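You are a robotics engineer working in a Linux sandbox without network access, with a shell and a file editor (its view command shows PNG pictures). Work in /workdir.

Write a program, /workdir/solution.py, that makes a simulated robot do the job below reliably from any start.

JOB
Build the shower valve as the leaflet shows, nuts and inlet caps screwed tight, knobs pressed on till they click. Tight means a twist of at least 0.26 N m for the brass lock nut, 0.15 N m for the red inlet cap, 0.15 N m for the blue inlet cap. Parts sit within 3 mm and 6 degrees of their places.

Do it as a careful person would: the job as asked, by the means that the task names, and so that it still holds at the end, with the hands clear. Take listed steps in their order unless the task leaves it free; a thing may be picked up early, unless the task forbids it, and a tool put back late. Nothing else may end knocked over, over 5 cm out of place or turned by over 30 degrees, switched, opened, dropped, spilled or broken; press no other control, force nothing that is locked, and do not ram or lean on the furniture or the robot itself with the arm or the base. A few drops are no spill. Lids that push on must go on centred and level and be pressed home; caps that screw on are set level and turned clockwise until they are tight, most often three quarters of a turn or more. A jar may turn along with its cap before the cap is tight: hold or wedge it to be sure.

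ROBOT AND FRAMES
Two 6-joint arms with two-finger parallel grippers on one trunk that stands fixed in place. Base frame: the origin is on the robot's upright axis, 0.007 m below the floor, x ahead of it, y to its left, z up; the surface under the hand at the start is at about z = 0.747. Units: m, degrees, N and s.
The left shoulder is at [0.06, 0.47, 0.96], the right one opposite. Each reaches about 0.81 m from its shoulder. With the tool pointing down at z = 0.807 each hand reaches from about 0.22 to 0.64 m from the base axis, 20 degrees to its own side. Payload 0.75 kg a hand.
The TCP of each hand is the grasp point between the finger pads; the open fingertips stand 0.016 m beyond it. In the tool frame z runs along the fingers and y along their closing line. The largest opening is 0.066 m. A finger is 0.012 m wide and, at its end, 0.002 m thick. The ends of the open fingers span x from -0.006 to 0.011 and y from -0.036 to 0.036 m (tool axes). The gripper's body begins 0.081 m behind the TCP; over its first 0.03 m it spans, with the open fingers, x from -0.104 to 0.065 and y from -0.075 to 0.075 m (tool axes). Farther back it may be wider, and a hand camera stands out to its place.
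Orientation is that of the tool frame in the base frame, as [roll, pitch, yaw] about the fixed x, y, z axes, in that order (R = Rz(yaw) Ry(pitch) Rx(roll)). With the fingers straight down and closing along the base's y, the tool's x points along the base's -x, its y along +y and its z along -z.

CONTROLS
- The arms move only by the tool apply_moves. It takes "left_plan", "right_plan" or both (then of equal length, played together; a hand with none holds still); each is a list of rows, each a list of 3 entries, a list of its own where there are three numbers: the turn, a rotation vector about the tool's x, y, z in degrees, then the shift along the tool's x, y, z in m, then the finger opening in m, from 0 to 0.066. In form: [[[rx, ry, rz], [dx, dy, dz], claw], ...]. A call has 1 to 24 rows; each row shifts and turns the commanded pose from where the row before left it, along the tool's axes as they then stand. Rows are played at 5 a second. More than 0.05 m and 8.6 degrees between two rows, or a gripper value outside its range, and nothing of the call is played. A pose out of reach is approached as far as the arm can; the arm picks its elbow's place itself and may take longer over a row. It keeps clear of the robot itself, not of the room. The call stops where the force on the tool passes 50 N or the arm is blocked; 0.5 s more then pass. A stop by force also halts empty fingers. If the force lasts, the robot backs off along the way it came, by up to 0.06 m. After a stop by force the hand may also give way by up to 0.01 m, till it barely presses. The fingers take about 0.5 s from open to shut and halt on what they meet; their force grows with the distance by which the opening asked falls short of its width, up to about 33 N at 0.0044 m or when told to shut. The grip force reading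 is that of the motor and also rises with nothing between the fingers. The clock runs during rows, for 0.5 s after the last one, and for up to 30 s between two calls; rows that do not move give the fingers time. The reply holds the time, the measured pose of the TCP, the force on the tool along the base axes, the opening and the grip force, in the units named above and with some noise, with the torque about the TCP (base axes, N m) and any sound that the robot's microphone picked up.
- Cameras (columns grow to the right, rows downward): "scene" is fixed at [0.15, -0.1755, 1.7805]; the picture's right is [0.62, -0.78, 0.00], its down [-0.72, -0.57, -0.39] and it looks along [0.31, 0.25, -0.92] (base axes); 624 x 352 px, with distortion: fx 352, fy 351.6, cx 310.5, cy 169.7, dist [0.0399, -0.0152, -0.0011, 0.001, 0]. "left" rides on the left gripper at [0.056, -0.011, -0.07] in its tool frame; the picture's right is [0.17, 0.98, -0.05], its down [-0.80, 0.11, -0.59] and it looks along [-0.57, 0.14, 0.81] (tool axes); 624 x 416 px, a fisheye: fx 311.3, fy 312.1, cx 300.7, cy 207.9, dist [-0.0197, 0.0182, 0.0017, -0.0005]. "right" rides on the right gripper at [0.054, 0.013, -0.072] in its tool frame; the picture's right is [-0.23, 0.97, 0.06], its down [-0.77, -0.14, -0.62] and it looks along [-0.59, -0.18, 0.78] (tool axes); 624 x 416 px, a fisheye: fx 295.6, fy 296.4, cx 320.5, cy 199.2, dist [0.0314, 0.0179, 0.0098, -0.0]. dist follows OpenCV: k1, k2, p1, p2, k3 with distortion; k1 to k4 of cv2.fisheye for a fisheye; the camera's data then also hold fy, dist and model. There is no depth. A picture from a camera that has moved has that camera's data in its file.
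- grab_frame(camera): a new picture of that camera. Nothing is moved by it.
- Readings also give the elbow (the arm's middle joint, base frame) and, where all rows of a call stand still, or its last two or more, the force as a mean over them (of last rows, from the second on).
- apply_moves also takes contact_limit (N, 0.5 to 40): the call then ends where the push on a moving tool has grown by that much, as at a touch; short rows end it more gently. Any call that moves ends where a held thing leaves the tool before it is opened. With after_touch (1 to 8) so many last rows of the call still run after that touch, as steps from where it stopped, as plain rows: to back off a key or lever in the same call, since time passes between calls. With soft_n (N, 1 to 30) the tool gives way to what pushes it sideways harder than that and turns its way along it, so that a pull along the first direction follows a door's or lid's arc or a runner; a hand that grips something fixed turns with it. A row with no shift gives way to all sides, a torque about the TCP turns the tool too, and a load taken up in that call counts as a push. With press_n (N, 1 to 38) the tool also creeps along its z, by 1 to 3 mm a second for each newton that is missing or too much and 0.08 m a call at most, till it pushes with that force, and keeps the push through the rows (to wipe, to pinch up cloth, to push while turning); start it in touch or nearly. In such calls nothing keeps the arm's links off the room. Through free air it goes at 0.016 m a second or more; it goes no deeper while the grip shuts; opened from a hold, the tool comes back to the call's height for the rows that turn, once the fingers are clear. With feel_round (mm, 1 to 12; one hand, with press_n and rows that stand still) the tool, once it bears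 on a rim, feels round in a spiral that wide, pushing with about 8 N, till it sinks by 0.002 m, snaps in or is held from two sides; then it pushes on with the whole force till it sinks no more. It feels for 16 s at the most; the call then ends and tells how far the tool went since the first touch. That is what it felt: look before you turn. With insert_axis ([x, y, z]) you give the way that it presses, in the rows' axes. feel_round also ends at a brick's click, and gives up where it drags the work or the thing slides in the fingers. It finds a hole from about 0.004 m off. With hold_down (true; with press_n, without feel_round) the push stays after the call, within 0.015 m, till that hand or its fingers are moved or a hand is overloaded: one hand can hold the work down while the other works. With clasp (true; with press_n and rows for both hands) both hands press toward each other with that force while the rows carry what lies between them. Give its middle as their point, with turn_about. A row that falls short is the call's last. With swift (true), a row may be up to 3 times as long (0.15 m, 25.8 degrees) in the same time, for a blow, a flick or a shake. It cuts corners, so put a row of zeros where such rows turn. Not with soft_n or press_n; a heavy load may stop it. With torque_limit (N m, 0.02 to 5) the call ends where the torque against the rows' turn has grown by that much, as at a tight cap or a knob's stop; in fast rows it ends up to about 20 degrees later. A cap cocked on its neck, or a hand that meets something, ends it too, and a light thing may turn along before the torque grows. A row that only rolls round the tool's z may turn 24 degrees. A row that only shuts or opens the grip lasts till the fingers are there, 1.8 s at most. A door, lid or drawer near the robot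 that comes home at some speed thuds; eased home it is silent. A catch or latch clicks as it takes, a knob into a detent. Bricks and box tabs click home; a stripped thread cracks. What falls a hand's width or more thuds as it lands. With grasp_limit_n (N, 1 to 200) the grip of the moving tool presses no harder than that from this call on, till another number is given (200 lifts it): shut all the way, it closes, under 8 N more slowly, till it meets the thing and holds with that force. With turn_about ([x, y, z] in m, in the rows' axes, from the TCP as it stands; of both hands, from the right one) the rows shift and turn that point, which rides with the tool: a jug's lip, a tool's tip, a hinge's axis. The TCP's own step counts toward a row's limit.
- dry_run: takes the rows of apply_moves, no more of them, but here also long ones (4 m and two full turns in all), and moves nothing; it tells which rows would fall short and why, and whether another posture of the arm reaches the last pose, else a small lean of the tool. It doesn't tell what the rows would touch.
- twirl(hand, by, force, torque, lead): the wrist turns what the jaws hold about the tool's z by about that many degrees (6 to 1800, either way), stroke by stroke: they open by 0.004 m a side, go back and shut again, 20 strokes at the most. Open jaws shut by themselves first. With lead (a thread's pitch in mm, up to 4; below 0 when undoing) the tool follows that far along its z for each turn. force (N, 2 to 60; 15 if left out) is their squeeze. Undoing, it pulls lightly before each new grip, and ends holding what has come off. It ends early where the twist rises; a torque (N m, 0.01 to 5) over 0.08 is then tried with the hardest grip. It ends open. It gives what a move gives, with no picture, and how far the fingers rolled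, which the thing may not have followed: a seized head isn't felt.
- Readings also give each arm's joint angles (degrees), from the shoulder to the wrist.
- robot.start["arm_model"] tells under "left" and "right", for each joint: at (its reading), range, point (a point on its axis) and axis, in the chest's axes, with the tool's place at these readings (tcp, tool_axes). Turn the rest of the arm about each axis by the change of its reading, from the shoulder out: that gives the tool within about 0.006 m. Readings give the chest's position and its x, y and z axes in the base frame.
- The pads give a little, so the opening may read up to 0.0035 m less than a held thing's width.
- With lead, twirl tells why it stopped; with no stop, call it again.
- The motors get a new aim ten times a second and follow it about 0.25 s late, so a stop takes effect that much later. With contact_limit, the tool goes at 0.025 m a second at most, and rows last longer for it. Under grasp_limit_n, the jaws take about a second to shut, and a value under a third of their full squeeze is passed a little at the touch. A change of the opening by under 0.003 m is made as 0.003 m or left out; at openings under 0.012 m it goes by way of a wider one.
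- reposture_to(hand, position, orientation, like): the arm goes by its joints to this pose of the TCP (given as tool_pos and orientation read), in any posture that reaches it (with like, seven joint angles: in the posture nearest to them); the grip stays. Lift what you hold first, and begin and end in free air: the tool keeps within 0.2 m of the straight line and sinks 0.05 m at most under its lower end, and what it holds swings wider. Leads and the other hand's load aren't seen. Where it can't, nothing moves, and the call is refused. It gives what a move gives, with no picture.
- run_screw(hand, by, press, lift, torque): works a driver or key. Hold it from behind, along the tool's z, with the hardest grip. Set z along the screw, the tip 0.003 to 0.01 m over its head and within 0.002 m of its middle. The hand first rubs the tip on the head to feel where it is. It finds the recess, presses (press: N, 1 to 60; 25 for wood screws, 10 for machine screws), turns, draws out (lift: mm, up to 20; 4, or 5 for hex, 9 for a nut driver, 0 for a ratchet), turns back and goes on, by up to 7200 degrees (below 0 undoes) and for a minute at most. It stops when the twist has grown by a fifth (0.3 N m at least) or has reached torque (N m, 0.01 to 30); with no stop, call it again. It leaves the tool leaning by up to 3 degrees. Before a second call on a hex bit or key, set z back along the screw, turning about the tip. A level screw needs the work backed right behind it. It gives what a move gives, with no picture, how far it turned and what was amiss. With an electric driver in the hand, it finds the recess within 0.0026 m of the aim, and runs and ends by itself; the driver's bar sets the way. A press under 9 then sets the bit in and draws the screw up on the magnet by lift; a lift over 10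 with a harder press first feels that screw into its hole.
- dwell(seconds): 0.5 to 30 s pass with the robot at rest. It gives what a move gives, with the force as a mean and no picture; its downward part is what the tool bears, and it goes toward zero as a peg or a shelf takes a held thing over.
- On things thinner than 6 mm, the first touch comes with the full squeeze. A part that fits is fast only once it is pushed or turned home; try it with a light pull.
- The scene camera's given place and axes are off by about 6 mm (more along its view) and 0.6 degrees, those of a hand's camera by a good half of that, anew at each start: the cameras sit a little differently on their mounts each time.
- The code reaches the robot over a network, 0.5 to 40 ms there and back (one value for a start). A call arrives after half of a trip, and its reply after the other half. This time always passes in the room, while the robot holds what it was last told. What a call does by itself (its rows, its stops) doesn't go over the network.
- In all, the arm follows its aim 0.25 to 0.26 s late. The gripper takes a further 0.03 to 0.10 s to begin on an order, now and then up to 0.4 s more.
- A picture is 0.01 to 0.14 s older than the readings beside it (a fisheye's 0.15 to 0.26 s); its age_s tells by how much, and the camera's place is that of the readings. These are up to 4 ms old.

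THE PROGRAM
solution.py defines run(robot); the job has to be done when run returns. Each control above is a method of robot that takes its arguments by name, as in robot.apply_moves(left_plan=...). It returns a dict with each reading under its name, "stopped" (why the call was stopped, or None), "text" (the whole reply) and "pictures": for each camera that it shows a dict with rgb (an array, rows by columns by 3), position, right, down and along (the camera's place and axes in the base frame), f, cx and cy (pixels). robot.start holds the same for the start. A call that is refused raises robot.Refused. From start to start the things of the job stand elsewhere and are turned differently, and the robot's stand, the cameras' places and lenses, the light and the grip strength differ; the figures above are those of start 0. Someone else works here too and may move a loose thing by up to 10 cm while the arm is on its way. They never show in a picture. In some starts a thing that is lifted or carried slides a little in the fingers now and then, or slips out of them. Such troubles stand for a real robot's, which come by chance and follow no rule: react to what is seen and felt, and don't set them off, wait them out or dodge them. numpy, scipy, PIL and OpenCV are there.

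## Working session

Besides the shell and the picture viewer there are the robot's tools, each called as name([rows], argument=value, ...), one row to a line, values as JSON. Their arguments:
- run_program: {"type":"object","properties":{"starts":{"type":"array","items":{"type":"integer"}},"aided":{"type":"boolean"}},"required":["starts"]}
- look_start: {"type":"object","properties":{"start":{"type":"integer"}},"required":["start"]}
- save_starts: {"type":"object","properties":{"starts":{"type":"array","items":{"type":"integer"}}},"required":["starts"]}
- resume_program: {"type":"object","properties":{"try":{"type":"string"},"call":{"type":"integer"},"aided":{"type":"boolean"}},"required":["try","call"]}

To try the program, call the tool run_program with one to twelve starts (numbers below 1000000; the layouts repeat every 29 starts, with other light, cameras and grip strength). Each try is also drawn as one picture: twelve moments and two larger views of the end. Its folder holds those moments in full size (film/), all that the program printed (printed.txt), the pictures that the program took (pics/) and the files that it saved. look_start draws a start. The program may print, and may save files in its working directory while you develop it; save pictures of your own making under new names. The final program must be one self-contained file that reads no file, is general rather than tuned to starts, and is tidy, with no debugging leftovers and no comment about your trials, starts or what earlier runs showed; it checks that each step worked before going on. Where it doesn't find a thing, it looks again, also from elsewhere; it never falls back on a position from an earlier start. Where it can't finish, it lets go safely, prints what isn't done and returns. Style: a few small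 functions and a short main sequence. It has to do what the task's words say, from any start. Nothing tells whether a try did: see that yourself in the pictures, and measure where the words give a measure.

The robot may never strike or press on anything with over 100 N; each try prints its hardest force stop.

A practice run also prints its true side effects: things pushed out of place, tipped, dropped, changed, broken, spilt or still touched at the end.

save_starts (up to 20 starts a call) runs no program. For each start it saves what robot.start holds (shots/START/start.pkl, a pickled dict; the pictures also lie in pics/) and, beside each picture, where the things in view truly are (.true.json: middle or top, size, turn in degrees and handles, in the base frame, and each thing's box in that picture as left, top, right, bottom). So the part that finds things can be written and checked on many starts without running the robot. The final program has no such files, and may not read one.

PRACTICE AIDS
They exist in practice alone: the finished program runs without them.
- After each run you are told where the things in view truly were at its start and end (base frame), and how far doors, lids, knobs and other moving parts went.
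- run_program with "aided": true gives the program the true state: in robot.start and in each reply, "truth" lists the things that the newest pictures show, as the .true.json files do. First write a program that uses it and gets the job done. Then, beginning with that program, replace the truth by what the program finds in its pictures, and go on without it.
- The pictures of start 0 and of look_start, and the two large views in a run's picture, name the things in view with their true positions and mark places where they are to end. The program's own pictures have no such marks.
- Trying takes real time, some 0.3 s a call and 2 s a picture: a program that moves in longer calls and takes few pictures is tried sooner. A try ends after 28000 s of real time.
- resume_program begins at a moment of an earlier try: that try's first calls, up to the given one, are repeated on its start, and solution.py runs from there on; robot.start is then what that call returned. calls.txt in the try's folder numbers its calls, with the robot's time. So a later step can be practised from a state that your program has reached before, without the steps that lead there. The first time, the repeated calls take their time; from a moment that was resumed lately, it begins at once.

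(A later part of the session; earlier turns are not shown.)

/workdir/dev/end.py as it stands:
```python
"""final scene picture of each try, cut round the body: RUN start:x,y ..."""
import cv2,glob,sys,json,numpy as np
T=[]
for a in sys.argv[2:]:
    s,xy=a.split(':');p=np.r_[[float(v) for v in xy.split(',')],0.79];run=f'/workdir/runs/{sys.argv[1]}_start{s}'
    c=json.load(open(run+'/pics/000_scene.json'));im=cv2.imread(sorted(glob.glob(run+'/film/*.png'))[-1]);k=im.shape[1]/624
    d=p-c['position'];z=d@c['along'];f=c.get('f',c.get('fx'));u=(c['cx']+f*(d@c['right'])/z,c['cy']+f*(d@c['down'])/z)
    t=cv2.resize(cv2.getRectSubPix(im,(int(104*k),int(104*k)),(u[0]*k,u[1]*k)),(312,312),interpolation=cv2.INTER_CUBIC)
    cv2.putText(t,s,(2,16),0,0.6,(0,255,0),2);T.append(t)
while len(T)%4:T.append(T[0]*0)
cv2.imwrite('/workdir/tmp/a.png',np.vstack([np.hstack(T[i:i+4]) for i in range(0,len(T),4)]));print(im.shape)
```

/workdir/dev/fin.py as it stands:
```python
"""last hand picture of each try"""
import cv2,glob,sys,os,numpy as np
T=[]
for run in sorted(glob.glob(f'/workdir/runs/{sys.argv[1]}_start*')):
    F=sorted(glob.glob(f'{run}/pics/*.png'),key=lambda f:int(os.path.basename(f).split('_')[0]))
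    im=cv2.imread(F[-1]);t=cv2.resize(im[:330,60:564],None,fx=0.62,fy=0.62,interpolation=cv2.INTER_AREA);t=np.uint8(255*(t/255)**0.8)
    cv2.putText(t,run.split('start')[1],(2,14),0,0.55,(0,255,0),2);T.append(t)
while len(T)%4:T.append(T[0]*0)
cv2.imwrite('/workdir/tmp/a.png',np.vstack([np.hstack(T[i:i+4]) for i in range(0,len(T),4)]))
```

run_program(starts=[194,197,200,201,202,203,204,205,206,211,213,240])

```text
start 194: the program ran to its end; ended at 3122 s after 2030 calls; force stops 0; side effects: none; picture: runs/049_start194/film.png
truly, at the start (base frame, m): shower valve body middle [0.448, 0.101, 0.762], turned -168.0 degrees; flow cartridge middle [0.64, 0.402, 0.771], turned -148.0 degrees; chrome sleeve middle [0.523, -0.16, 0.765], turned 133.0 degrees; trim ring middle [0.322, -0.108, 0.747], turned 70.0 degrees; thermostat cartridge middle [0.496, 0.426, 0.779], turned -45.0 degrees; chrome sleeve middle [0.613, -0.236, 0.756], turned -161.0 degrees; trim ring middle [0.332, -0.186, 0.747], turned 3.0 degrees; flow cartridge middle [0.572, 0.321, 0.779], turned -154.0 degrees; chrome sleeve middle [0.526, -0.365, 0.756], turned 142.0 degrees; trim ring middle [0.326, -0.294, 0.747], turned 172.0 degrees; temperature stop ring middle [0.387, 0.422, 0.747], turned -25.0 degrees; inlet strainer middle [0.331, 0.47, 0.762], turned 68.0 degrees; inlet strainer middle [0.33, 0.499, 0.753], turned 21.0 degrees; brass lock nut middle [0.442, 0.474, 0.75], turned 45.0 degrees; flow knob middle [0.438, -0.192, 0.755], turned 36.0 degrees; brass lock nut middle [0.426, 0.348, 0.75], turned -3.0 degrees
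truly, at the end (base frame, m): shower valve body middle [0.446, 0.101, 0.762], turned -168.0 degrees; flow cartridge middle [0.386, 0.069, 0.79], turned 168.0 degrees; chrome sleeve middle [0.515, 0.098, 0.79], turned 176.0 degrees; trim ring middle [0.515, 0.097, 0.793], turned 126.0 degrees; thermostat cartridge middle [0.45, 0.083, 0.79], turned -75.0 degrees; chrome sleeve middle [0.45, 0.083, 0.79], turned -134.0 degrees; trim ring middle [0.451, 0.082, 0.793], turned 152.0 degrees; flow cartridge middle [0.515, 0.097, 0.79], turned -178.0 degrees; chrome sleeve middle [0.385, 0.069, 0.79], turned -179.0 degrees; trim ring middle [0.385, 0.07, 0.793], turned 69.0 degrees; temperature stop ring middle [0.451, 0.083, 0.801], turned -70.0 degrees; brass lock nut middle [0.386, 0.069, 0.789], turned -21.0 degrees; flow knob middle [0.515, 0.097, 0.827], turned 21.0 degrees; brass lock nut middle [0.45, 0.083, 0.789], turned -36.0 degrees; temperature knob middle [0.45, 0.083, 0.831], turned 16.0 degrees; brass lock nut middle [0.515, 0.097, 0.789], turned -174.0 degrees

start 197: the program ran to its end; ended at 3445 s after 2132 calls; force stops 0; side effects: none; picture: runs/049_start197/film.png
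truly, at the start (base frame, m): shower valve body middle [0.443, 0.015, 0.767], turned -73.0 degrees; flow cartridge middle [0.496, 0.294, 0.786], turned 41.0 degrees; chrome sleeve middle [0.736, -0.253, 0.761], turned -94.0 degrees; trim ring middle [0.374, -0.197, 0.75], turned -160.0 degrees; thermostat cartridge middle [0.512, 0.416, 0.786], turned 70.0 degrees; chrome sleeve middle [0.579, -0.15, 0.769], turned -150.0 degrees; trim ring middle [0.4, -0.275, 0.75], turned 65.0 degrees; flow cartridge middle [0.628, 0.301, 0.747], turned -77.0 degrees; chrome sleeve middle [0.566, -0.339, 0.769], turned -67.0 degrees; trim ring middle [0.368, -0.412, 0.746], turned -85.0 degrees; temperature stop ring middle [0.383, 0.175, 0.751], turned 17.0 degrees; inlet strainer middle [0.5, 0.212, 0.767], turned 139.0 degrees; inlet strainer middle [0.308, 0.255, 0.767], turned -117.0 degrees; brass lock nut middle [0.436, 0.374, 0.754], turned -13.0 degrees; flow knob middle [0.477, -0.182, 0.759], turned 81.0 degrees; brass lock nut middle [0.427, 0.227, 0.754], turned 103.0 degrees
truly, at the end (base frame, m): shower valve body middle [0.425, 0.005, 0.767], turned -73.0 degrees; flow cartridge middle [0.423, 0.081, 0.798], turned 16.0 degrees; chrome sleeve middle [0.466, -0.058, 0.798], turned -18.0 degrees; trim ring middle [0.423, 0.079, 0.802], turned 137.0 degrees; thermostat cartridge middle [0.445, 0.011, 0.798], turned 29.0 degrees; chrome sleeve middle [0.423, 0.08, 0.798], turned -111.0 degrees; trim ring middle [0.444, 0.013, 0.802], turned 37.0 degrees; flow cartridge middle [0.466, -0.058, 0.798], turned 37.0 degrees; chrome sleeve middle [0.445, 0.012, 0.798], turned -31.0 degrees; trim ring middle [0.467, -0.058, 0.802], turned 81.0 degrees; temperature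 stop ring middle [0.445, 0.012, 0.81], turned 12.0 degrees; brass lock nut middle [0.423, 0.081, 0.796], turned 60.0 degrees; flow knob middle [0.423, 0.081, 0.839], turned 32.0 degrees; brass lock nut middle [0.445, 0.011, 0.796], turned -177.0 degrees; temperature knob middle [0.445, 0.011, 0.843], turned 129.0 degrees; brass lock nut middle [0.466, -0.058, 0.796], turned 40.0 degrees
Trying again: the flow cartridge no longer shows where it was.

start 200: the program ran to its end; ended at 3043 s after 2038 calls; force stops 0; side effects: none; picture: runs/049_start200/film.png
truly, at the start (base frame, m): shower valve body middle [0.432, 0.077, 0.765], turned -168.0 degrees; flow cartridge middle [0.584, 0.372, 0.774], turned -153.0 degrees; chrome sleeve middle [0.543, -0.071, 0.768], turned 98.0 degrees; trim ring middle [0.357, -0.123, 0.749], turned 99.0 degrees; thermostat cartridge middle [0.635, 0.377, 0.774], turned -54.0 degrees; chrome sleeve middle [0.561, -0.166, 0.768], turned -91.0 degrees; trim ring middle [0.425, -0.22, 0.749], turned -79.0 degrees; flow cartridge middle [0.439, 0.274, 0.783], turned -73.0 degrees; chrome sleeve middle [0.61, -0.365, 0.758], turned 149.0 degrees; trim ring middle [0.452, -0.308, 0.749], turned -57.0 degrees; temperature stop ring middle [0.368, 0.464, 0.749], turned 108.0 degrees; inlet strainer middle [0.418, 0.453, 0.765], turned -50.0 degrees; inlet strainer middle [0.306, 0.434, 0.765], turned -117.0 degrees; brass lock nut middle [0.421, 0.414, 0.752], turned 27.0 degrees; flow knob middle [0.463, -0.107, 0.758], turned 145.0 degrees; brass lock nut middle [0.267, 0.254, 0.752], turned 110.0 degrees
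truly, at the end (base frame, m): shower valve body middle [0.431, 0.078, 0.765], turned -167.0 degrees; chrome sleeve middle [0.506, 0.075, 0.795], turned 118.0 degrees; trim ring middle [0.505, 0.075, 0.798], turned 155.0 degrees; thermostat cartridge middle [0.436, 0.059, 0.795], turned -91.0 degrees; chrome sleeve middle [0.436, 0.059, 0.795], turned -68.0 degrees; trim ring middle [0.436, 0.059, 0.798], turned 3.0 degrees; flow cartridge middle [0.505, 0.074, 0.795], turned -89.0 degrees; chrome sleeve middle [0.366, 0.044, 0.795], turned -163.0 degrees; trim ring middle [0.366, 0.044, 0.798], turned -90.0 degrees; temperature stop ring middle [0.436, 0.058, 0.807], turned 31.0 degrees; flow knob middle [0.505, 0.074, 0.835], turned -143.0 degrees; brass lock nut middle [0.505, 0.074, 0.793], turned 177.0 degrees; temperature knob middle [0.436, 0.059, 0.839], turned -20.0 degrees; brass lock nut middle [0.436, 0.059, 0.793], turned 42.0 degrees; flow knob middle [0.366, 0.043, 0.835], turned 162.0 degrees; red inlet cap middle [0.458, 0.124, 0.783], turned 62.0 degrees
Trying again: the lock nut has slipped out of the fingers.

start 201: the program ran to its end; ended at 3109 s after 2030 calls; force stops 0; side effects: none; picture: runs/049_start201/film.png
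truly, at the start (base frame, m): shower valve body middle [0.464, 0.008, 0.762], turned -178.0 degrees; flow cartridge middle [0.662, 0.409, 0.771], turned -71.0 degrees; chrome sleeve middle [0.619, -0.167, 0.765], turned -4.0 degrees; trim ring middle [0.455, -0.176, 0.747], turned 78.0 degrees; thermostat cartridge middle [0.664, 0.305, 0.78], turned 129.0 degrees; chrome sleeve middle [0.724, -0.218, 0.756], turned -88.0 degrees; trim ring middle [0.45, -0.26, 0.747], turned 135.0 degrees; flow cartridge middle [0.611, 0.333, 0.78], turned 148.0 degrees; chrome sleeve middle [0.635, -0.438, 0.756], turned 151.0 degrees; trim ring middle [0.452, -0.343, 0.747], turned -154.0 degrees; temperature stop ring middle [0.472, 0.218, 0.747], turned -159.0 degrees; inlet strainer middle [0.402, 0.203, 0.753], turned 51.0 degrees; inlet strainer middle [0.54, 0.307, 0.762], turned -163.0 degrees; brass lock nut middle [0.482, 0.329, 0.749], turned -22.0 degrees; flow knob middle [0.582, -0.24, 0.756], turned -50.0 degrees; brass lock nut middle [0.506, 0.409, 0.749], turned 143.0 degrees
truly, at the end (base frame, m): shower valve body middle [0.448, 0.013, 0.762], turned 144.0 degrees; flow cartridge middle [0.382, 0.038, 0.79], turned -144.0 degrees; chrome sleeve middle [0.492, -0.042, 0.79], turned 11.0 degrees; trim ring middle [0.493, -0.041, 0.794], turned 57.0 degrees; thermostat cartridge middle [0.437, -0.002, 0.79], turned 71.0 degrees; chrome sleeve middle [0.383, 0.038, 0.79], turned -82.0 degrees; trim ring middle [0.383, 0.039, 0.794], turned 115.0 degrees; flow cartridge middle [0.492, -0.042, 0.79], turned 92.0 degrees; chrome sleeve middle [0.438, -0.002, 0.79], turned 167.0 degrees; trim ring middle [0.439, -0.002, 0.794], turned -169.0 degrees; temperature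 stop ring middle [0.437, -0.002, 0.802], turned -180.0 degrees; brass lock nut middle [0.437, -0.002, 0.789], turned 64.0 degrees; flow knob middle [0.492, -0.042, 0.828], turned 22.0 degrees; brass lock nut middle [0.382, 0.038, 0.789], turned -138.0 degrees; temperature knob middle [0.437, -0.002, 0.832], turned -132.0 degrees; brass lock nut middle [0.492, -0.042, 0.789], turned -164.0 degrees

start 202: the program ran to its end; ended at 2998 s after 1970 calls; force stops 0; side effects: none; picture: runs/049_start202/film.png
truly, at the start (base frame, m): shower valve body middle [0.429, -0.029, 0.779], turned -79.0 degrees; flow cartridge middle [0.664, 0.292, 0.788], turned 158.0 degrees; chrome sleeve middle [0.485, -0.292, 0.781], turned 121.0 degrees; trim ring middle [0.403, -0.202, 0.763], turned -127.0 degrees; thermostat cartridge middle [0.605, 0.256, 0.788], turned 110.0 degrees; chrome sleeve middle [0.628, -0.304, 0.777], turned -105.0 degrees; trim ring middle [0.404, -0.32, 0.763], turned -78.0 degrees; flow cartridge middle [0.523, 0.237, 0.796], turned 119.0 degrees; chrome sleeve middle [0.568, -0.425, 0.781], turned -83.0 degrees; trim ring middle [0.364, -0.383, 0.763], turned -151.0 degrees; temperature stop ring middle [0.422, 0.183, 0.763], turned 175.0 degrees; inlet strainer middle [0.366, 0.315, 0.779], turned 37.0 degrees; inlet strainer middle [0.382, 0.229, 0.779], turned 142.0 degrees; brass lock nut middle [0.277, 0.299, 0.763], turned 54.0 degrees; flow knob middle [0.466, -0.207, 0.772], turned -16.0 degrees; brass lock nut middle [0.427, 0.263, 0.766], turned -91.0 degrees
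truly, at the end (base frame, m): shower valve body middle [0.42, -0.03, 0.779], turned -80.0 degrees; flow cartridge middle [0.427, 0.041, 0.807], turned 120.0 degrees; chrome sleeve middle [0.428, 0.041, 0.807], turned 154.0 degrees; trim ring middle [0.427, 0.041, 0.811], turned -19.0 degrees; thermostat cartridge middle [0.44, -0.026, 0.807], turned 74.0 degrees; chrome sleeve middle [0.44, -0.026, 0.807], turned -43.0 degrees; trim ring middle [0.439, -0.027, 0.811], turned -115.0 degrees; flow cartridge middle [0.452, -0.094, 0.807], turned 125.0 degrees; chrome sleeve middle [0.452, -0.094, 0.807], turned -34.0 degrees; trim ring middle [0.452, -0.094, 0.811], turned -53.0 degrees; temperature stop ring middle [0.44, -0.027, 0.819], turned 118.0 degrees; brass lock nut middle [0.439, -0.027, 0.806], turned -125.0 degrees; flow knob middle [0.427, 0.041, 0.846], turned 6.0 degrees; brass lock nut middle [0.427, 0.041, 0.806], turned -84.0 degrees; temperature knob middle [0.44, -0.026, 0.849], turned -147.0 degrees; brass lock nut middle [0.452, -0.094, 0.806], turned 160.0 degrees

start 203: the program ran to its end; ended at 2995 s after 1948 calls; force stops 0; side effects: none; picture: runs/049_start203/film.png
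truly, at the start (base frame, m): shower valve body middle [0.425, 0.056, 0.775], turned -16.0 degrees; flow cartridge middle [0.682, 0.405, 0.784], turned -157.0 degrees; chrome sleeve middle [0.416, -0.236, 0.778], turned 49.0 degrees; trim ring middle [0.357, -0.177, 0.76], turned -148.0 degrees; thermostat cartridge middle [0.635, 0.36, 0.792], turned -172.0 degrees; chrome sleeve middle [0.642, -0.321, 0.769], turned 0.0 degrees; trim ring middle [0.314, -0.253, 0.76], turned -167.0 degrees; flow cartridge middle [0.657, 0.249, 0.784], turned -14.0 degrees; chrome sleeve middle [0.49, -0.384, 0.778], turned 104.0 degrees; trim ring middle [0.3, -0.323, 0.76], turned -73.0 degrees; temperature stop ring middle [0.417, 0.398, 0.761], turned -18.0 degrees; inlet strainer middle [0.465, 0.261, 0.775], turned 91.0 degrees; inlet strainer middle [0.486, 0.364, 0.775], turned 51.0 degrees; brass lock nut middle [0.441, 0.307, 0.763], turned 52.0 degrees; flow knob middle [0.47, -0.185, 0.769], turned 83.0 degrees; brass lock nut middle [0.4, 0.243, 0.763], turned -112.0 degrees
truly, at the end (base frame, m): shower valve body middle [0.421, 0.067, 0.775], turned -20.0 degrees; flow cartridge middle [0.366, 0.106, 0.802], turned 161.0 degrees; chrome sleeve middle [0.488, 0.063, 0.803], turned -138.0 degrees; trim ring middle [0.489, 0.062, 0.806], turned -96.0 degrees; thermostat cartridge middle [0.427, 0.085, 0.802], turned 151.0 degrees; chrome sleeve middle [0.367, 0.106, 0.803], turned 47.0 degrees; trim ring middle [0.426, 0.086, 0.806], turned 45.0 degrees; flow cartridge middle [0.488, 0.063, 0.802], turned -35.0 degrees; chrome sleeve middle [0.426, 0.085, 0.803], turned -19.0 degrees; trim ring middle [0.367, 0.107, 0.806], turned 38.0 degrees; temperature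 stop ring middle [0.427, 0.085, 0.814], turned -45.0 degrees; brass lock nut middle [0.366, 0.106, 0.801], turned 140.0 degrees; flow knob middle [0.488, 0.063, 0.839], turned 50.0 degrees; temperature knob middle [0.427, 0.085, 0.842], turned -114.0 degrees; brass lock nut middle [0.427, 0.085, 0.801], turned -114.0 degrees; red inlet cap middle [0.377, 0.045, 0.792], turned -29.0 degrees
Trying again: the stop ring no longer shows where it was.

start 204: the program ran to its end; ended at 3491 s after 2230 calls; force stops 0; side effects: none; picture: runs/049_start204/film.png
truly, at the start (base frame, m): shower valve body middle [0.482, -0.028, 0.777], turned 16.0 degrees; flow cartridge middle [0.678, 0.279, 0.786], turned -67.0 degrees; chrome sleeve middle [0.654, -0.261, 0.779], turned 65.0 degrees; trim ring middle [0.454, -0.265, 0.761], turned -87.0 degrees; thermostat cartridge middle [0.693, 0.176, 0.786], turned -94.0 degrees; chrome sleeve middle [0.708, -0.424, 0.771], turned -1.0 degrees; trim ring middle [0.432, -0.34, 0.761], turned -72.0 degrees; flow cartridge middle [0.73, 0.273, 0.786], turned -157.0 degrees; chrome sleeve middle [0.597, -0.451, 0.779], turned 98.0 degrees; trim ring middle [0.411, -0.472, 0.76], turned -24.0 degrees; temperature stop ring middle [0.498, 0.25, 0.762], turned -13.0 degrees; inlet strainer middle [0.454, 0.176, 0.777], turned -88.0 degrees; inlet strainer middle [0.481, 0.162, 0.777], turned 6.0 degrees; brass lock nut middle [0.559, 0.285, 0.764], turned 76.0 degrees; flow knob middle [0.54, -0.254, 0.77], turned -10.0 degrees; brass lock nut middle [0.445, 0.317, 0.764], turned -84.0 degrees
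truly, at the end (base frame, m): shower valve body middle [0.479, -0.056, 0.777], turned -2.0 degrees; flow cartridge middle [0.548, -0.038, 0.806], turned -115.0 degrees; chrome sleeve middle [0.549, -0.038, 0.806], turned 77.0 degrees; trim ring middle [0.549, -0.037, 0.81], turned -162.0 degrees; thermostat cartridge middle [0.479, -0.036, 0.806], turned -131.0 degrees; chrome sleeve middle [0.411, -0.033, 0.806], turned 45.0 degrees; trim ring middle [0.481, -0.035, 0.81], turned -146.0 degrees; flow cartridge middle [0.41, -0.034, 0.806], turned 166.0 degrees; chrome sleeve middle [0.48, -0.035, 0.806], turned 111.0 degrees; trim ring middle [0.411, -0.032, 0.81], turned -24.0 degrees; temperature stop ring middle [0.479, -0.036, 0.818], turned 2.0 degrees; brass lock nut middle [0.41, -0.034, 0.805], turned -8.0 degrees; flow knob middle [0.548, -0.038, 0.845], turned 17.0 degrees; brass lock nut middle [0.479, -0.036, 0.805], turned -23.0 degrees; temperature knob middle [0.479, -0.036, 0.849], turned -51.0 degrees; brass lock nut middle [0.548, -0.038, 0.805], turned -78.0 degrees
Trying again: the sleeve no longer shows where it was.

start 205: the program ran to its end; ended at 3244 s after 2084 calls; force stops 0; side effects: none; picture: runs/049_start205/film.png
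truly, at the start (base frame, m): shower valve body middle [0.433, 0.048, 0.777], turned 0.0 degrees; flow cartridge middle [0.511, 0.451, 0.794], turned -30.0 degrees; chrome sleeve middle [0.555, -0.095, 0.779], turned 136.0 degrees; trim ring middle [0.35, -0.113, 0.761], turned 113.0 degrees; thermostat cartridge middle [0.571, 0.382, 0.786], turned 63.0 degrees; chrome sleeve middle [0.652, -0.225, 0.77], turned -24.0 degrees; trim ring middle [0.382, -0.173, 0.761], turned 17.0 degrees; flow cartridge middle [0.598, 0.447, 0.786], turned 39.0 degrees; chrome sleeve middle [0.571, -0.28, 0.779], turned 76.0 degrees; trim ring middle [0.398, -0.259, 0.761], turned 168.0 degrees; temperature stop ring middle [0.283, 0.284, 0.762], turned -45.0 degrees; inlet strainer middle [0.385, 0.425, 0.777], turned 138.0 degrees; inlet strainer middle [0.348, 0.346, 0.777], turned 9.0 degrees; brass lock nut middle [0.294, 0.417, 0.764], turned 117.0 degrees; flow knob middle [0.439, -0.119, 0.77], turned -90.0 degrees; brass lock nut middle [0.41, 0.353, 0.764], turned 157.0 degrees
truly, at the end (base frame, m): shower valve body middle [0.422, 0.054, 0.777], turned -1.0 degrees; chrome sleeve middle [0.489, 0.073, 0.805], turned 144.0 degrees; trim ring middle [0.489, 0.073, 0.808], turned 144.0 degrees; chrome sleeve middle [0.356, 0.075, 0.805], turned 15.0 degrees; trim ring middle [0.424, 0.074, 0.808], turned 80.0 degrees; chrome sleeve middle [0.423, 0.074, 0.805], turned 92.0 degrees; trim ring middle [0.356, 0.075, 0.808], turned -162.0 degrees; flow knob middle [0.49, 0.072, 0.842], turned -36.0 degrees; temperature knob middle [0.423, 0.073, 0.846], turned -180.0 degrees; flow knob middle [0.356, 0.074, 0.842], turned 119.0 degrees; red inlet cap middle [0.387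, 0.018, 0.794], turned -66.0 degrees; blue inlet cap middle [0.456, 0.017, 0.794], turned 15.0 degrees; cartridge board middle [0.4, 0.372, 0.756], turned -92.0 degrees; folded blue t-shirt middle [0.498, -0.518, 0.779], turned -83.0 degrees; folded teal t-shirt middle [0.498, -0.527, 0.758], turned -86.0 degrees; trim board middle [0.468, -0.187, 0.752], turned -81.0 degrees
Trying again: the lock nut has slipped out of the fingers.
Trying again: the fingers have missed the sleeve.

start 206: the program ran to its end; ended at 3035 s after 1994 calls; force stops 0; side effects: none; picture: runs/049_start206/film.png
truly, at the start (base frame, m): shower valve body middle [0.437, 0.067, 0.777], turned -156.0 degrees; flow cartridge middle [0.704, 0.403, 0.786], turned -179.0 degrees; chrome sleeve middle [0.429, -0.177, 0.78], turned -24.0 degrees; trim ring middle [0.328, -0.088, 0.763], turned -78.0 degrees; thermostat cartridge middle [0.555, 0.328, 0.794], turned 167.0 degrees; chrome sleeve middle [0.644, -0.155, 0.771], turned -13.0 degrees; trim ring middle [0.353, -0.175, 0.763], turned 171.0 degrees; flow cartridge middle [0.574, 0.311, 0.786], turned 137.0 degrees; chrome sleeve middle [0.541, -0.248, 0.78], turned 130.0 degrees; trim ring middle [0.368, -0.255, 0.763], turned -51.0 degrees; temperature stop ring middle [0.301, 0.353, 0.754], turned -5.0 degrees; inlet strainer middle [0.375, 0.521, 0.769], turned -58.0 degrees; inlet strainer middle [0.381, 0.401, 0.777], turned 7.0 degrees; brass lock nut middle [0.479, 0.506, 0.765], turned -117.0 degrees; flow knob middle [0.394, -0.103, 0.771], turned -20.0 degrees; brass lock nut middle [0.351, 0.276, 0.762], turned 16.0 degrees
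truly, at the end (base frame, m): shower valve body middle [0.431, 0.097, 0.777], turned -168.0 degrees; flow cartridge middle [0.372, 0.065, 0.804], turned 123.0 degrees; chrome sleeve middle [0.499, 0.093, 0.804], turned 51.0 degrees; trim ring middle [0.498, 0.094, 0.808], turned -34.0 degrees; thermostat cartridge middle [0.435, 0.079, 0.804], turned 128.0 degrees; chrome sleeve middle [0.435, 0.079, 0.804], turned 4.0 degrees; trim ring middle [0.435, 0.08, 0.808], turned 88.0 degrees; chrome sleeve middle [0.372, 0.065, 0.804], turned 166.0 degrees; trim ring middle [0.372, 0.064, 0.808], turned -95.0 degrees; temperature stop ring middle [0.435, 0.079, 0.815], turned -65.0 degrees; brass lock nut middle [0.372, 0.065, 0.803], turned 102.0 degrees; flow knob middle [0.498, 0.093, 0.84], turned 1.0 degrees; temperature knob middle [0.435, 0.079, 0.844], turned 155.0 degrees; brass lock nut middle [0.435, 0.079, 0.803], turned 84.0 degrees; flow knob middle [0.372, 0.065, 0.84], turned -132.0 degrees; red inlet cap middle [0.456, 0.139, 0.794], turned 19.0 degrees
Trying again: the lock nut no longer shows where it was.

start 211: the program ran to its end; ended at 3284 s after 2092 calls; force stops 0; side effects: none; picture: runs/049_start211/film.png
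truly, at the start (base frame, m): shower valve body middle [0.416, 0.008, 0.779], turned 27.0 degrees; flow cartridge middle [0.604, 0.412, 0.789], turned 120.0 degrees; chrome sleeve middle [0.665, -0.25, 0.772], turned -52.0 degrees; trim ring middle [0.387, -0.16, 0.761], turned 163.0 degrees; thermostat cartridge middle [0.571, 0.443, 0.759], turned 102.0 degrees; chrome sleeve middle [0.533, -0.283, 0.781], turned -26.0 degrees; trim ring middle [0.366, -0.253, 0.761], turned 5.0 degrees; flow cartridge middle [0.501, 0.385, 0.798], turned -32.0 degrees; chrome sleeve middle [0.566, -0.366, 0.772], turned 55.0 degrees; trim ring middle [0.407, -0.387, 0.753], turned 109.0 degrees; temperature stop ring middle [0.341, 0.345, 0.763], turned -138.0 degrees; inlet strainer middle [0.271, 0.309, 0.779], turned -176.0 degrees; inlet strainer middle [0.4, 0.358, 0.779], turned 54.0 degrees; brass lock nut middle [0.414, 0.285, 0.765], turned -45.0 degrees; flow knob middle [0.443, -0.131, 0.771], turned 107.0 degrees; brass lock nut middle [0.306, 0.41, 0.765], turned -63.0 degrees
truly, at the end (base frame, m): shower valve body middle [0.409, 0.0, 0.779], turned 22.0 degrees; flow cartridge middle [0.333, -0.009, 0.81], turned 63.0 degrees; chrome sleeve middle [0.401, 0.019, 0.81], turned -18.0 degrees; trim ring middle [0.469, 0.048, 0.814], turned -150.0 degrees; thermostat cartridge middle [0.401, 0.019, 0.81], turned -61.0 degrees; chrome sleeve middle [0.468, 0.047, 0.81], turned 44.0 degrees; trim ring middle [0.402, 0.02, 0.814], turned -65.0 degrees; flow cartridge middle [0.469, 0.047, 0.81], turned -69.0 degrees; chrome sleeve middle [0.333, -0.009, 0.81], turned 102.0 degrees; trim ring middle [0.334, -0.008, 0.814], turned 143.0 degrees; temperature stop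 ring middle [0.401, 0.019, 0.823], turned -166.0 degrees; brass lock nut middle [0.401, 0.019, 0.809], turned -111.0 degrees; flow knob middle [0.469, 0.047, 0.851], turned 38.0 degrees; brass lock nut middle [0.333, -0.009, 0.809], turned -133.0 degrees; temperature knob middle [0.401, 0.019, 0.855], turned 23.0 degrees; brass lock nut middle [0.469, 0.048, 0.809], turned 12.0 degrees

start 213: the program ran to its end; ended at 3359 s after 2164 calls; force stops 0; side effects: none; picture: runs/049_start213/film.png
truly, at the start (base frame, m): shower valve body middle [0.426, -0.038, 0.779], turned -119.0 degrees; flow cartridge middle [0.653, 0.304, 0.797], turned 60.0 degrees; chrome sleeve middle [0.518, -0.237, 0.781], turned -62.0 degrees; trim ring middle [0.352, -0.204, 0.762], turned -149.0 degrees; thermostat cartridge middle [0.639, 0.196, 0.797], turned 102.0 degrees; chrome sleeve middle [0.527, -0.39, 0.781], turned -133.0 degrees; trim ring middle [0.352, -0.302, 0.762], turned 70.0 degrees; flow cartridge middle [0.754, 0.183, 0.788], turned -83.0 degrees; chrome sleeve middle [0.51, -0.518, 0.772], turned -74.0 degrees; trim ring middle [0.319, -0.413, 0.762], turned 49.0 degrees; temperature stop ring middle [0.488, 0.208, 0.763], turned 176.0 degrees; inlet strainer middle [0.465, 0.313, 0.779], turned -2.0 degrees; inlet strainer middle [0.502, 0.108, 0.77], turned -163.0 degrees; brass lock nut middle [0.575, 0.333, 0.766], turned -110.0 degrees; flow knob middle [0.444, -0.221, 0.771], turned -9.0 degrees; brass lock nut middle [0.561, 0.258, 0.766], turned -10.0 degrees
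truly, at the end (base frame, m): shower valve body middle [0.421, -0.037, 0.779], turned -117.0 degrees; flow cartridge middle [0.471, 0.016, 0.808], turned 30.0 degrees; chrome sleeve middle [0.471, 0.016, 0.808], turned -39.0 degrees; trim ring middle [0.471, 0.017, 0.812], turned -92.0 degrees; thermostat cartridge middle [0.439, -0.046, 0.808], turned 72.0 degrees; chrome sleeve middle [0.44, -0.046, 0.808], turned -95.0 degrees; trim ring middle [0.441, -0.046, 0.812], turned 88.0 degrees; flow cartridge middle [0.407, -0.109, 0.808], turned -87.0 degrees; chrome sleeve middle [0.408, -0.108, 0.808], turned -82.0 degrees; trim ring middle [0.408, -0.108, 0.812], turned 82.0 degrees; temperature stop ring middle [0.439, -0.046, 0.82], turned 179.0 degrees; brass lock nut middle [0.471, 0.016, 0.807], turned 13.0 degrees; flow knob middle [0.471, 0.016, 0.847], turned -22.0 degrees; brass lock nut middle [0.439, -0.046, 0.807], turned 113.0 degrees; temperature knob middle [0.439, -0.046, 0.851], turned -38.0 degrees; brass lock nut middle [0.407, -0.109, 0.807], turned 116.0 degrees

start 240: the program ran to its end; ended at 3715 s after 2379 calls; force stops 0; side effects: none; picture: runs/049_start240/film.png
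truly, at the start (base frame, m): shower valve body middle [0.416, 0.008, 0.779], turned 27.0 degrees; flow cartridge middle [0.604, 0.412, 0.789], turned 120.0 degrees; chrome sleeve middle [0.665, -0.25, 0.772], turned -52.0 degrees; trim ring middle [0.387, -0.16, 0.761], turned 163.0 degrees; thermostat cartridge middle [0.563, 0.425, 0.759], turned 97.0 degrees; chrome sleeve middle [0.533, -0.283, 0.781], turned -26.0 degrees; trim ring middle [0.366, -0.253, 0.761], turned 5.0 degrees; flow cartridge middle [0.501, 0.385, 0.798], turned -32.0 degrees; chrome sleeve middle [0.566, -0.366, 0.772], turned 55.0 degrees; trim ring middle [0.407, -0.386, 0.753], turned 109.0 degrees; temperature stop ring middle [0.341, 0.345, 0.763], turned -138.0 degrees; inlet strainer middle [0.271, 0.309, 0.779], turned -176.0 degrees; inlet strainer middle [0.4, 0.358, 0.779], turned 54.0 degrees; brass lock nut middle [0.414, 0.285, 0.765], turned -45.0 degrees; flow knob middle [0.443, -0.131, 0.771], turned 107.0 degrees; brass lock nut middle [0.306, 0.41, 0.765], turned -63.0 degrees
truly, at the end (base frame, m): shower valve body middle [0.407, 0.004, 0.779], turned 23.0 degrees; flow cartridge middle [0.331, -0.006, 0.81], turned 64.0 degrees; chrome sleeve middle [0.4, 0.024, 0.81], turned -23.0 degrees; trim ring middle [0.467, 0.051, 0.814], turned -139.0 degrees; thermostat cartridge middle [0.399, 0.023, 0.81], turned -2.0 degrees; chrome sleeve middle [0.467, 0.051, 0.81], turned -26.0 degrees; trim ring middle [0.399, 0.023, 0.814], turned -71.0 degrees; flow cartridge middle [0.466, 0.051, 0.81], turned -62.0 degrees; chrome sleeve middle [0.331, -0.006, 0.81], turned 104.0 degrees; trim ring middle [0.331, -0.006, 0.814], turned 151.0 degrees; temperature stop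 ring middle [0.399, 0.023, 0.823], turned -132.0 degrees; brass lock nut middle [0.399, 0.023, 0.809], turned -104.0 degrees; flow knob middle [0.466, 0.051, 0.851], turned 67.0 degrees; brass lock nut middle [0.331, -0.006, 0.809], turned -129.0 degrees; temperature knob middle [0.399, 0.023, 0.855], turned 17.0 degrees; brass lock nut middle [0.467, 0.052, 0.809], turned 9.0 degrees
Trying again: the strainer does not go home.
Trying again: the lock nut no longer shows where it was.
```

```bash
cd /workdir && cmp solution.py runs/049_start240/solution.py && cmp solution.py tmp/solution_048.py && echo same; grep -nE "open\(|pickle|truth|imwrite|print\(|  # " solution.py; python dev/end.py 049 194:.446,.101 197:.425,.005 200:.431,.078 201:.448,.013 202:.42,-.03 203:.421,.067 204:.479,-.056 205:.422,.054 206:.431,.097 211:.409,0 213:.421,-.037 240:.407,.004 && cp tmp/a.png tmp/end049.png && python dev/fin.py 049 && cp tmp/a.png tmp/fin049.png
```

```text
same
806:        shown &= (hues < WHITE) | (not self.lying)  # light and shade differ on a part that lies on its side
1192:    strain = (10 - margins[1]) * (margins[1] < 0)  # the shoulder's last degrees are a last resort
1634:            print(f'Trying again: {trouble}.')
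1648:        print(f'Stopped: {trouble}. Not done:', ', '.join(seat.kind.name for seat in undone))
(400, 640, 3)
```

View /workdir/tmp/end049.png

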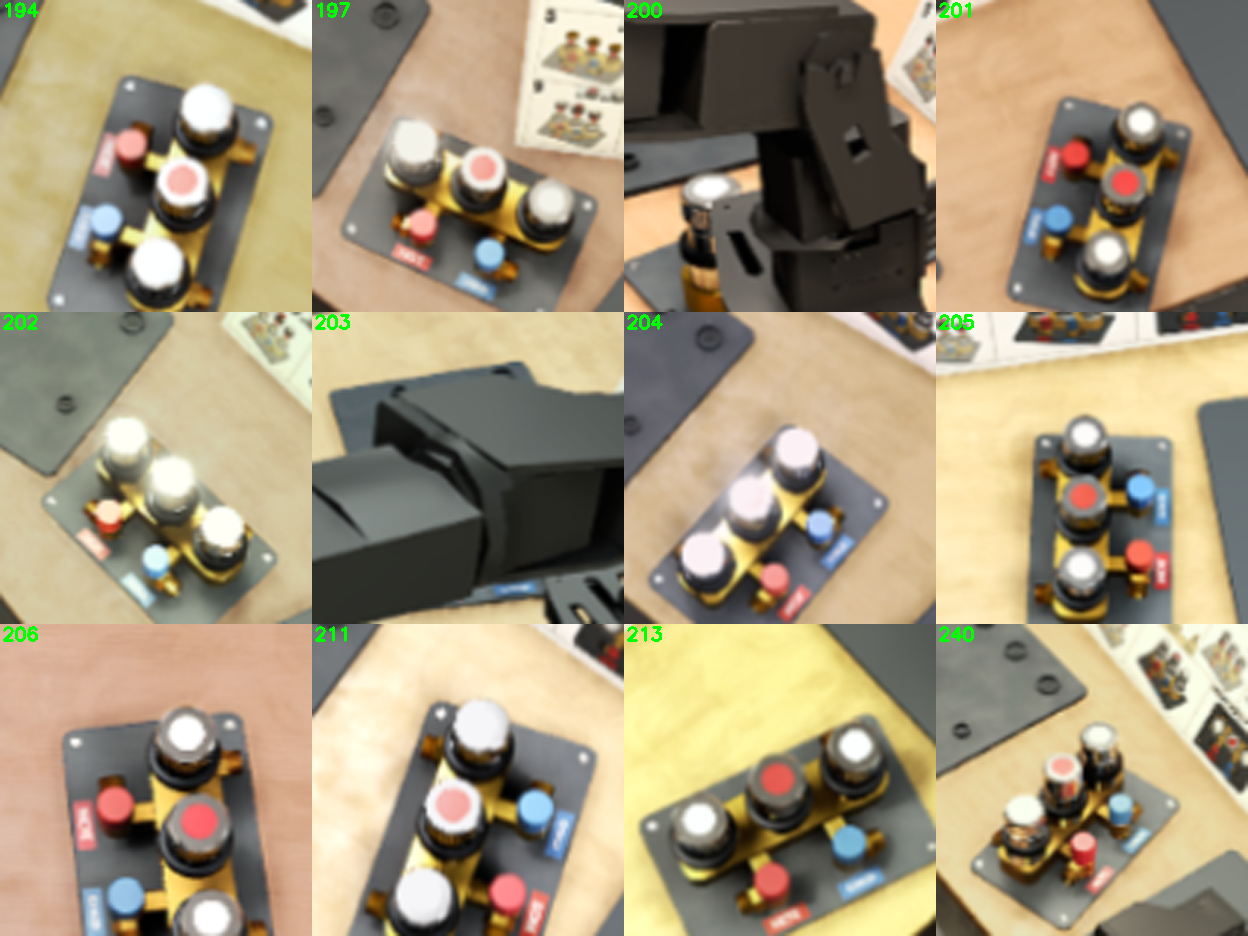

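View /workdir/tmp/fin049.png

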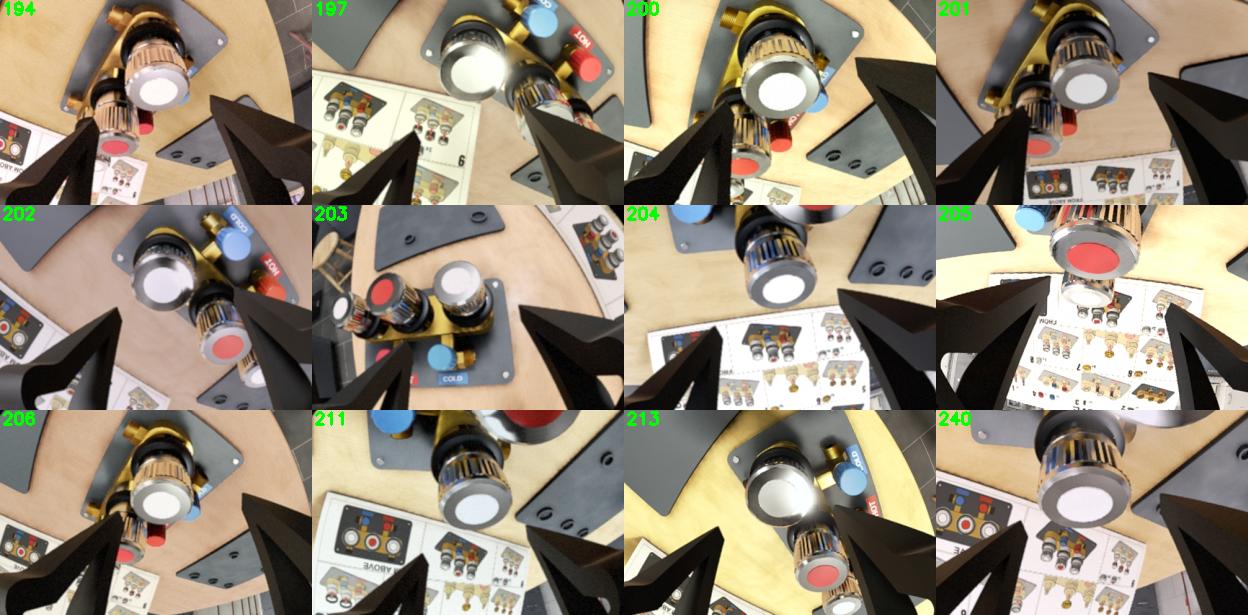

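```bash
cd /workdir && cmp solution.py tmp/solution_048.py && echo same && wc -l solution.py && ls && ls -d */ | head -50
```

```text
same
1649 solution.py
dev
pics
runs
shots
solution.py
src
start0
tmp
dev/
pics/
runs/
shots/
src/
start0/
tmp/
```

```bash
cd /workdir && ls runs | tail -16; for d in $(ls -d runs/*049* 2>/dev/null); do echo $d; done | head -20; d=$(ls -d runs/*049*204* 2>/dev/null | head -1); echo $d; ls $d | head -20; ls dev | head -80
```

```text
047_start155
047_start168
047_start182
047_start184
049_start194
049_start197
049_start200
049_start201
049_start202
049_start203
049_start204
049_start205
049_start206
049_start211
049_start213
049_start240
runs/049_start194
runs/049_start197
runs/049_start200
runs/049_start201
runs/049_start202
runs/049_start203
runs/049_start204
runs/049_start205
runs/049_start206
runs/049_start211
runs/049_start213
runs/049_start240
runs/049_start204
calls.txt
film
film.png
pics
printed.txt
solution.py
__pycache__
base.py
build.sh
cf.py
cl.py
cm.py
dr.py
drop.py
e1.py
e2.py
e3.py
e4.py
e5.py
e6.py
e7.py
e8.py
e9.py
ed.py
edge.py
end.py
ex.py
exp.py
fin.py
fp.py
full.py
leaf.py
lg.py
lib.py
lw.py
ov.py
pr.py
pr2.py
probe.py
red.py
sfm.py
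sl.py
smoke.py
strip.py
sv.py
t1.py
t10.py
t11.py
t12.py
t13.py
t14.py
t15.py
t16.py
t17.py
t18.py
t19.py
t2.py
t20.py
t21.py
t22.py
t23.py
t24.py
t25.py
t26.py
t27.py
t28.py
t29.py
t3.py
t30.py
t31.py
t32.py
t33.py
t34.py
t35.py
t36.py
t37.py
t4.py
t40.py
t41.py
t42.py
t43.py
t44.py
t45.py
t45b.py
t46.py
t47.py
```

```bash
cd /workdir && for s in 202 204; do echo == $s; tail -8 runs/049_start$s/printed.txt; ls runs/049_start$s/film; done
```

```text
== 202
00_0s.png
01_54s.png
02_149s.png
03_260s.png
04_494s.png
05_755s.png
06_1034s.png
07_1272s.png
08_1738s.png
09_2136s.png
10_2767s.png
11_2998s.png
== 204
Trying again: the sleeve no longer shows where it was.
00_0s.png
01_78s.png
02_193s.png
03_304s.png
04_579s.png
05_881s.png
06_1211s.png
07_1658s.png
08_2261s.png
09_2641s.png
10_3091s.png
11_3491s.png
```

View /workdir/runs/049_start204/film.png

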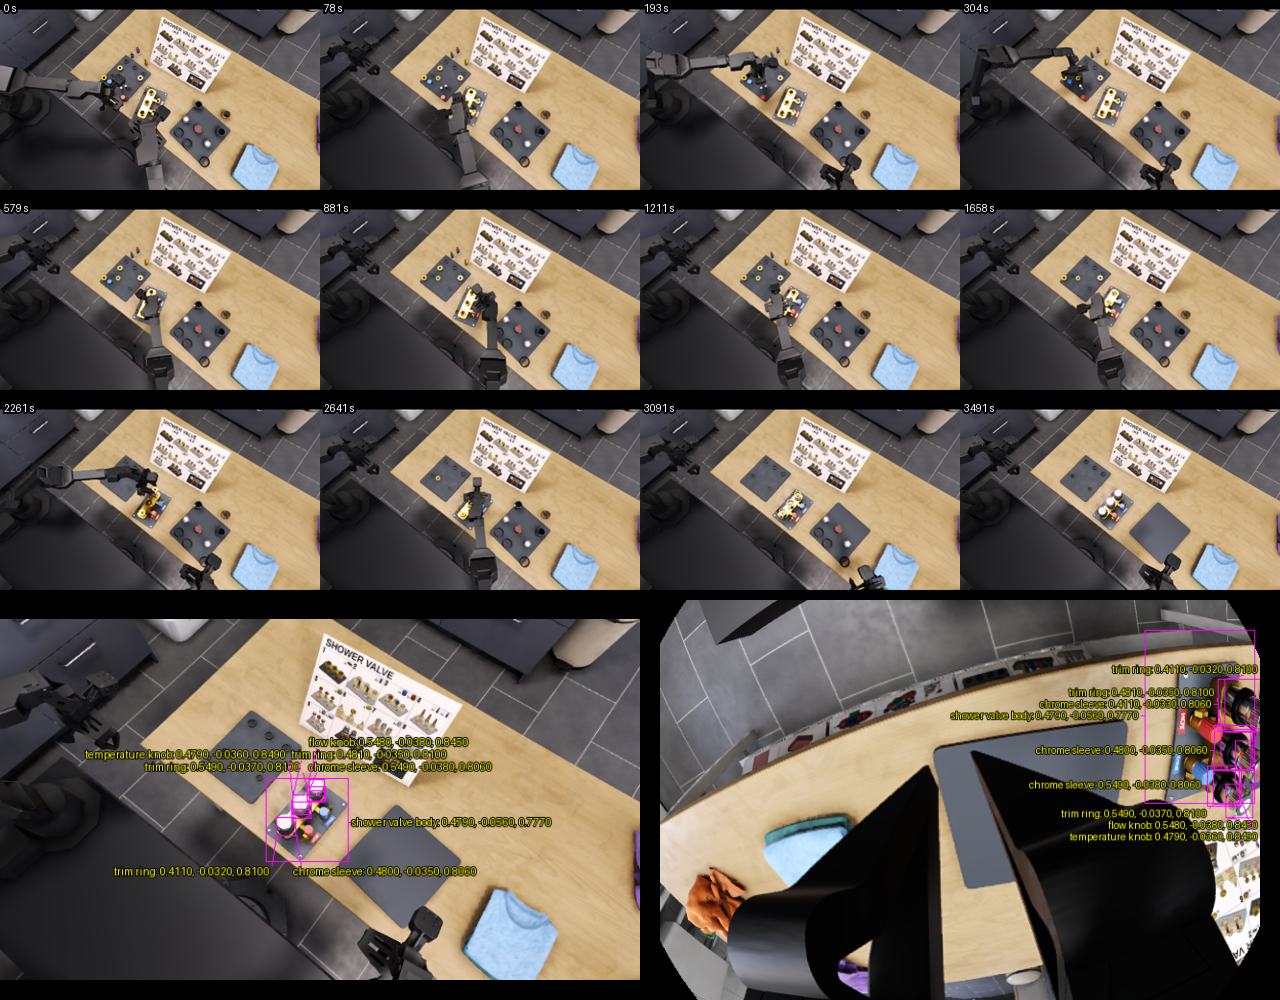

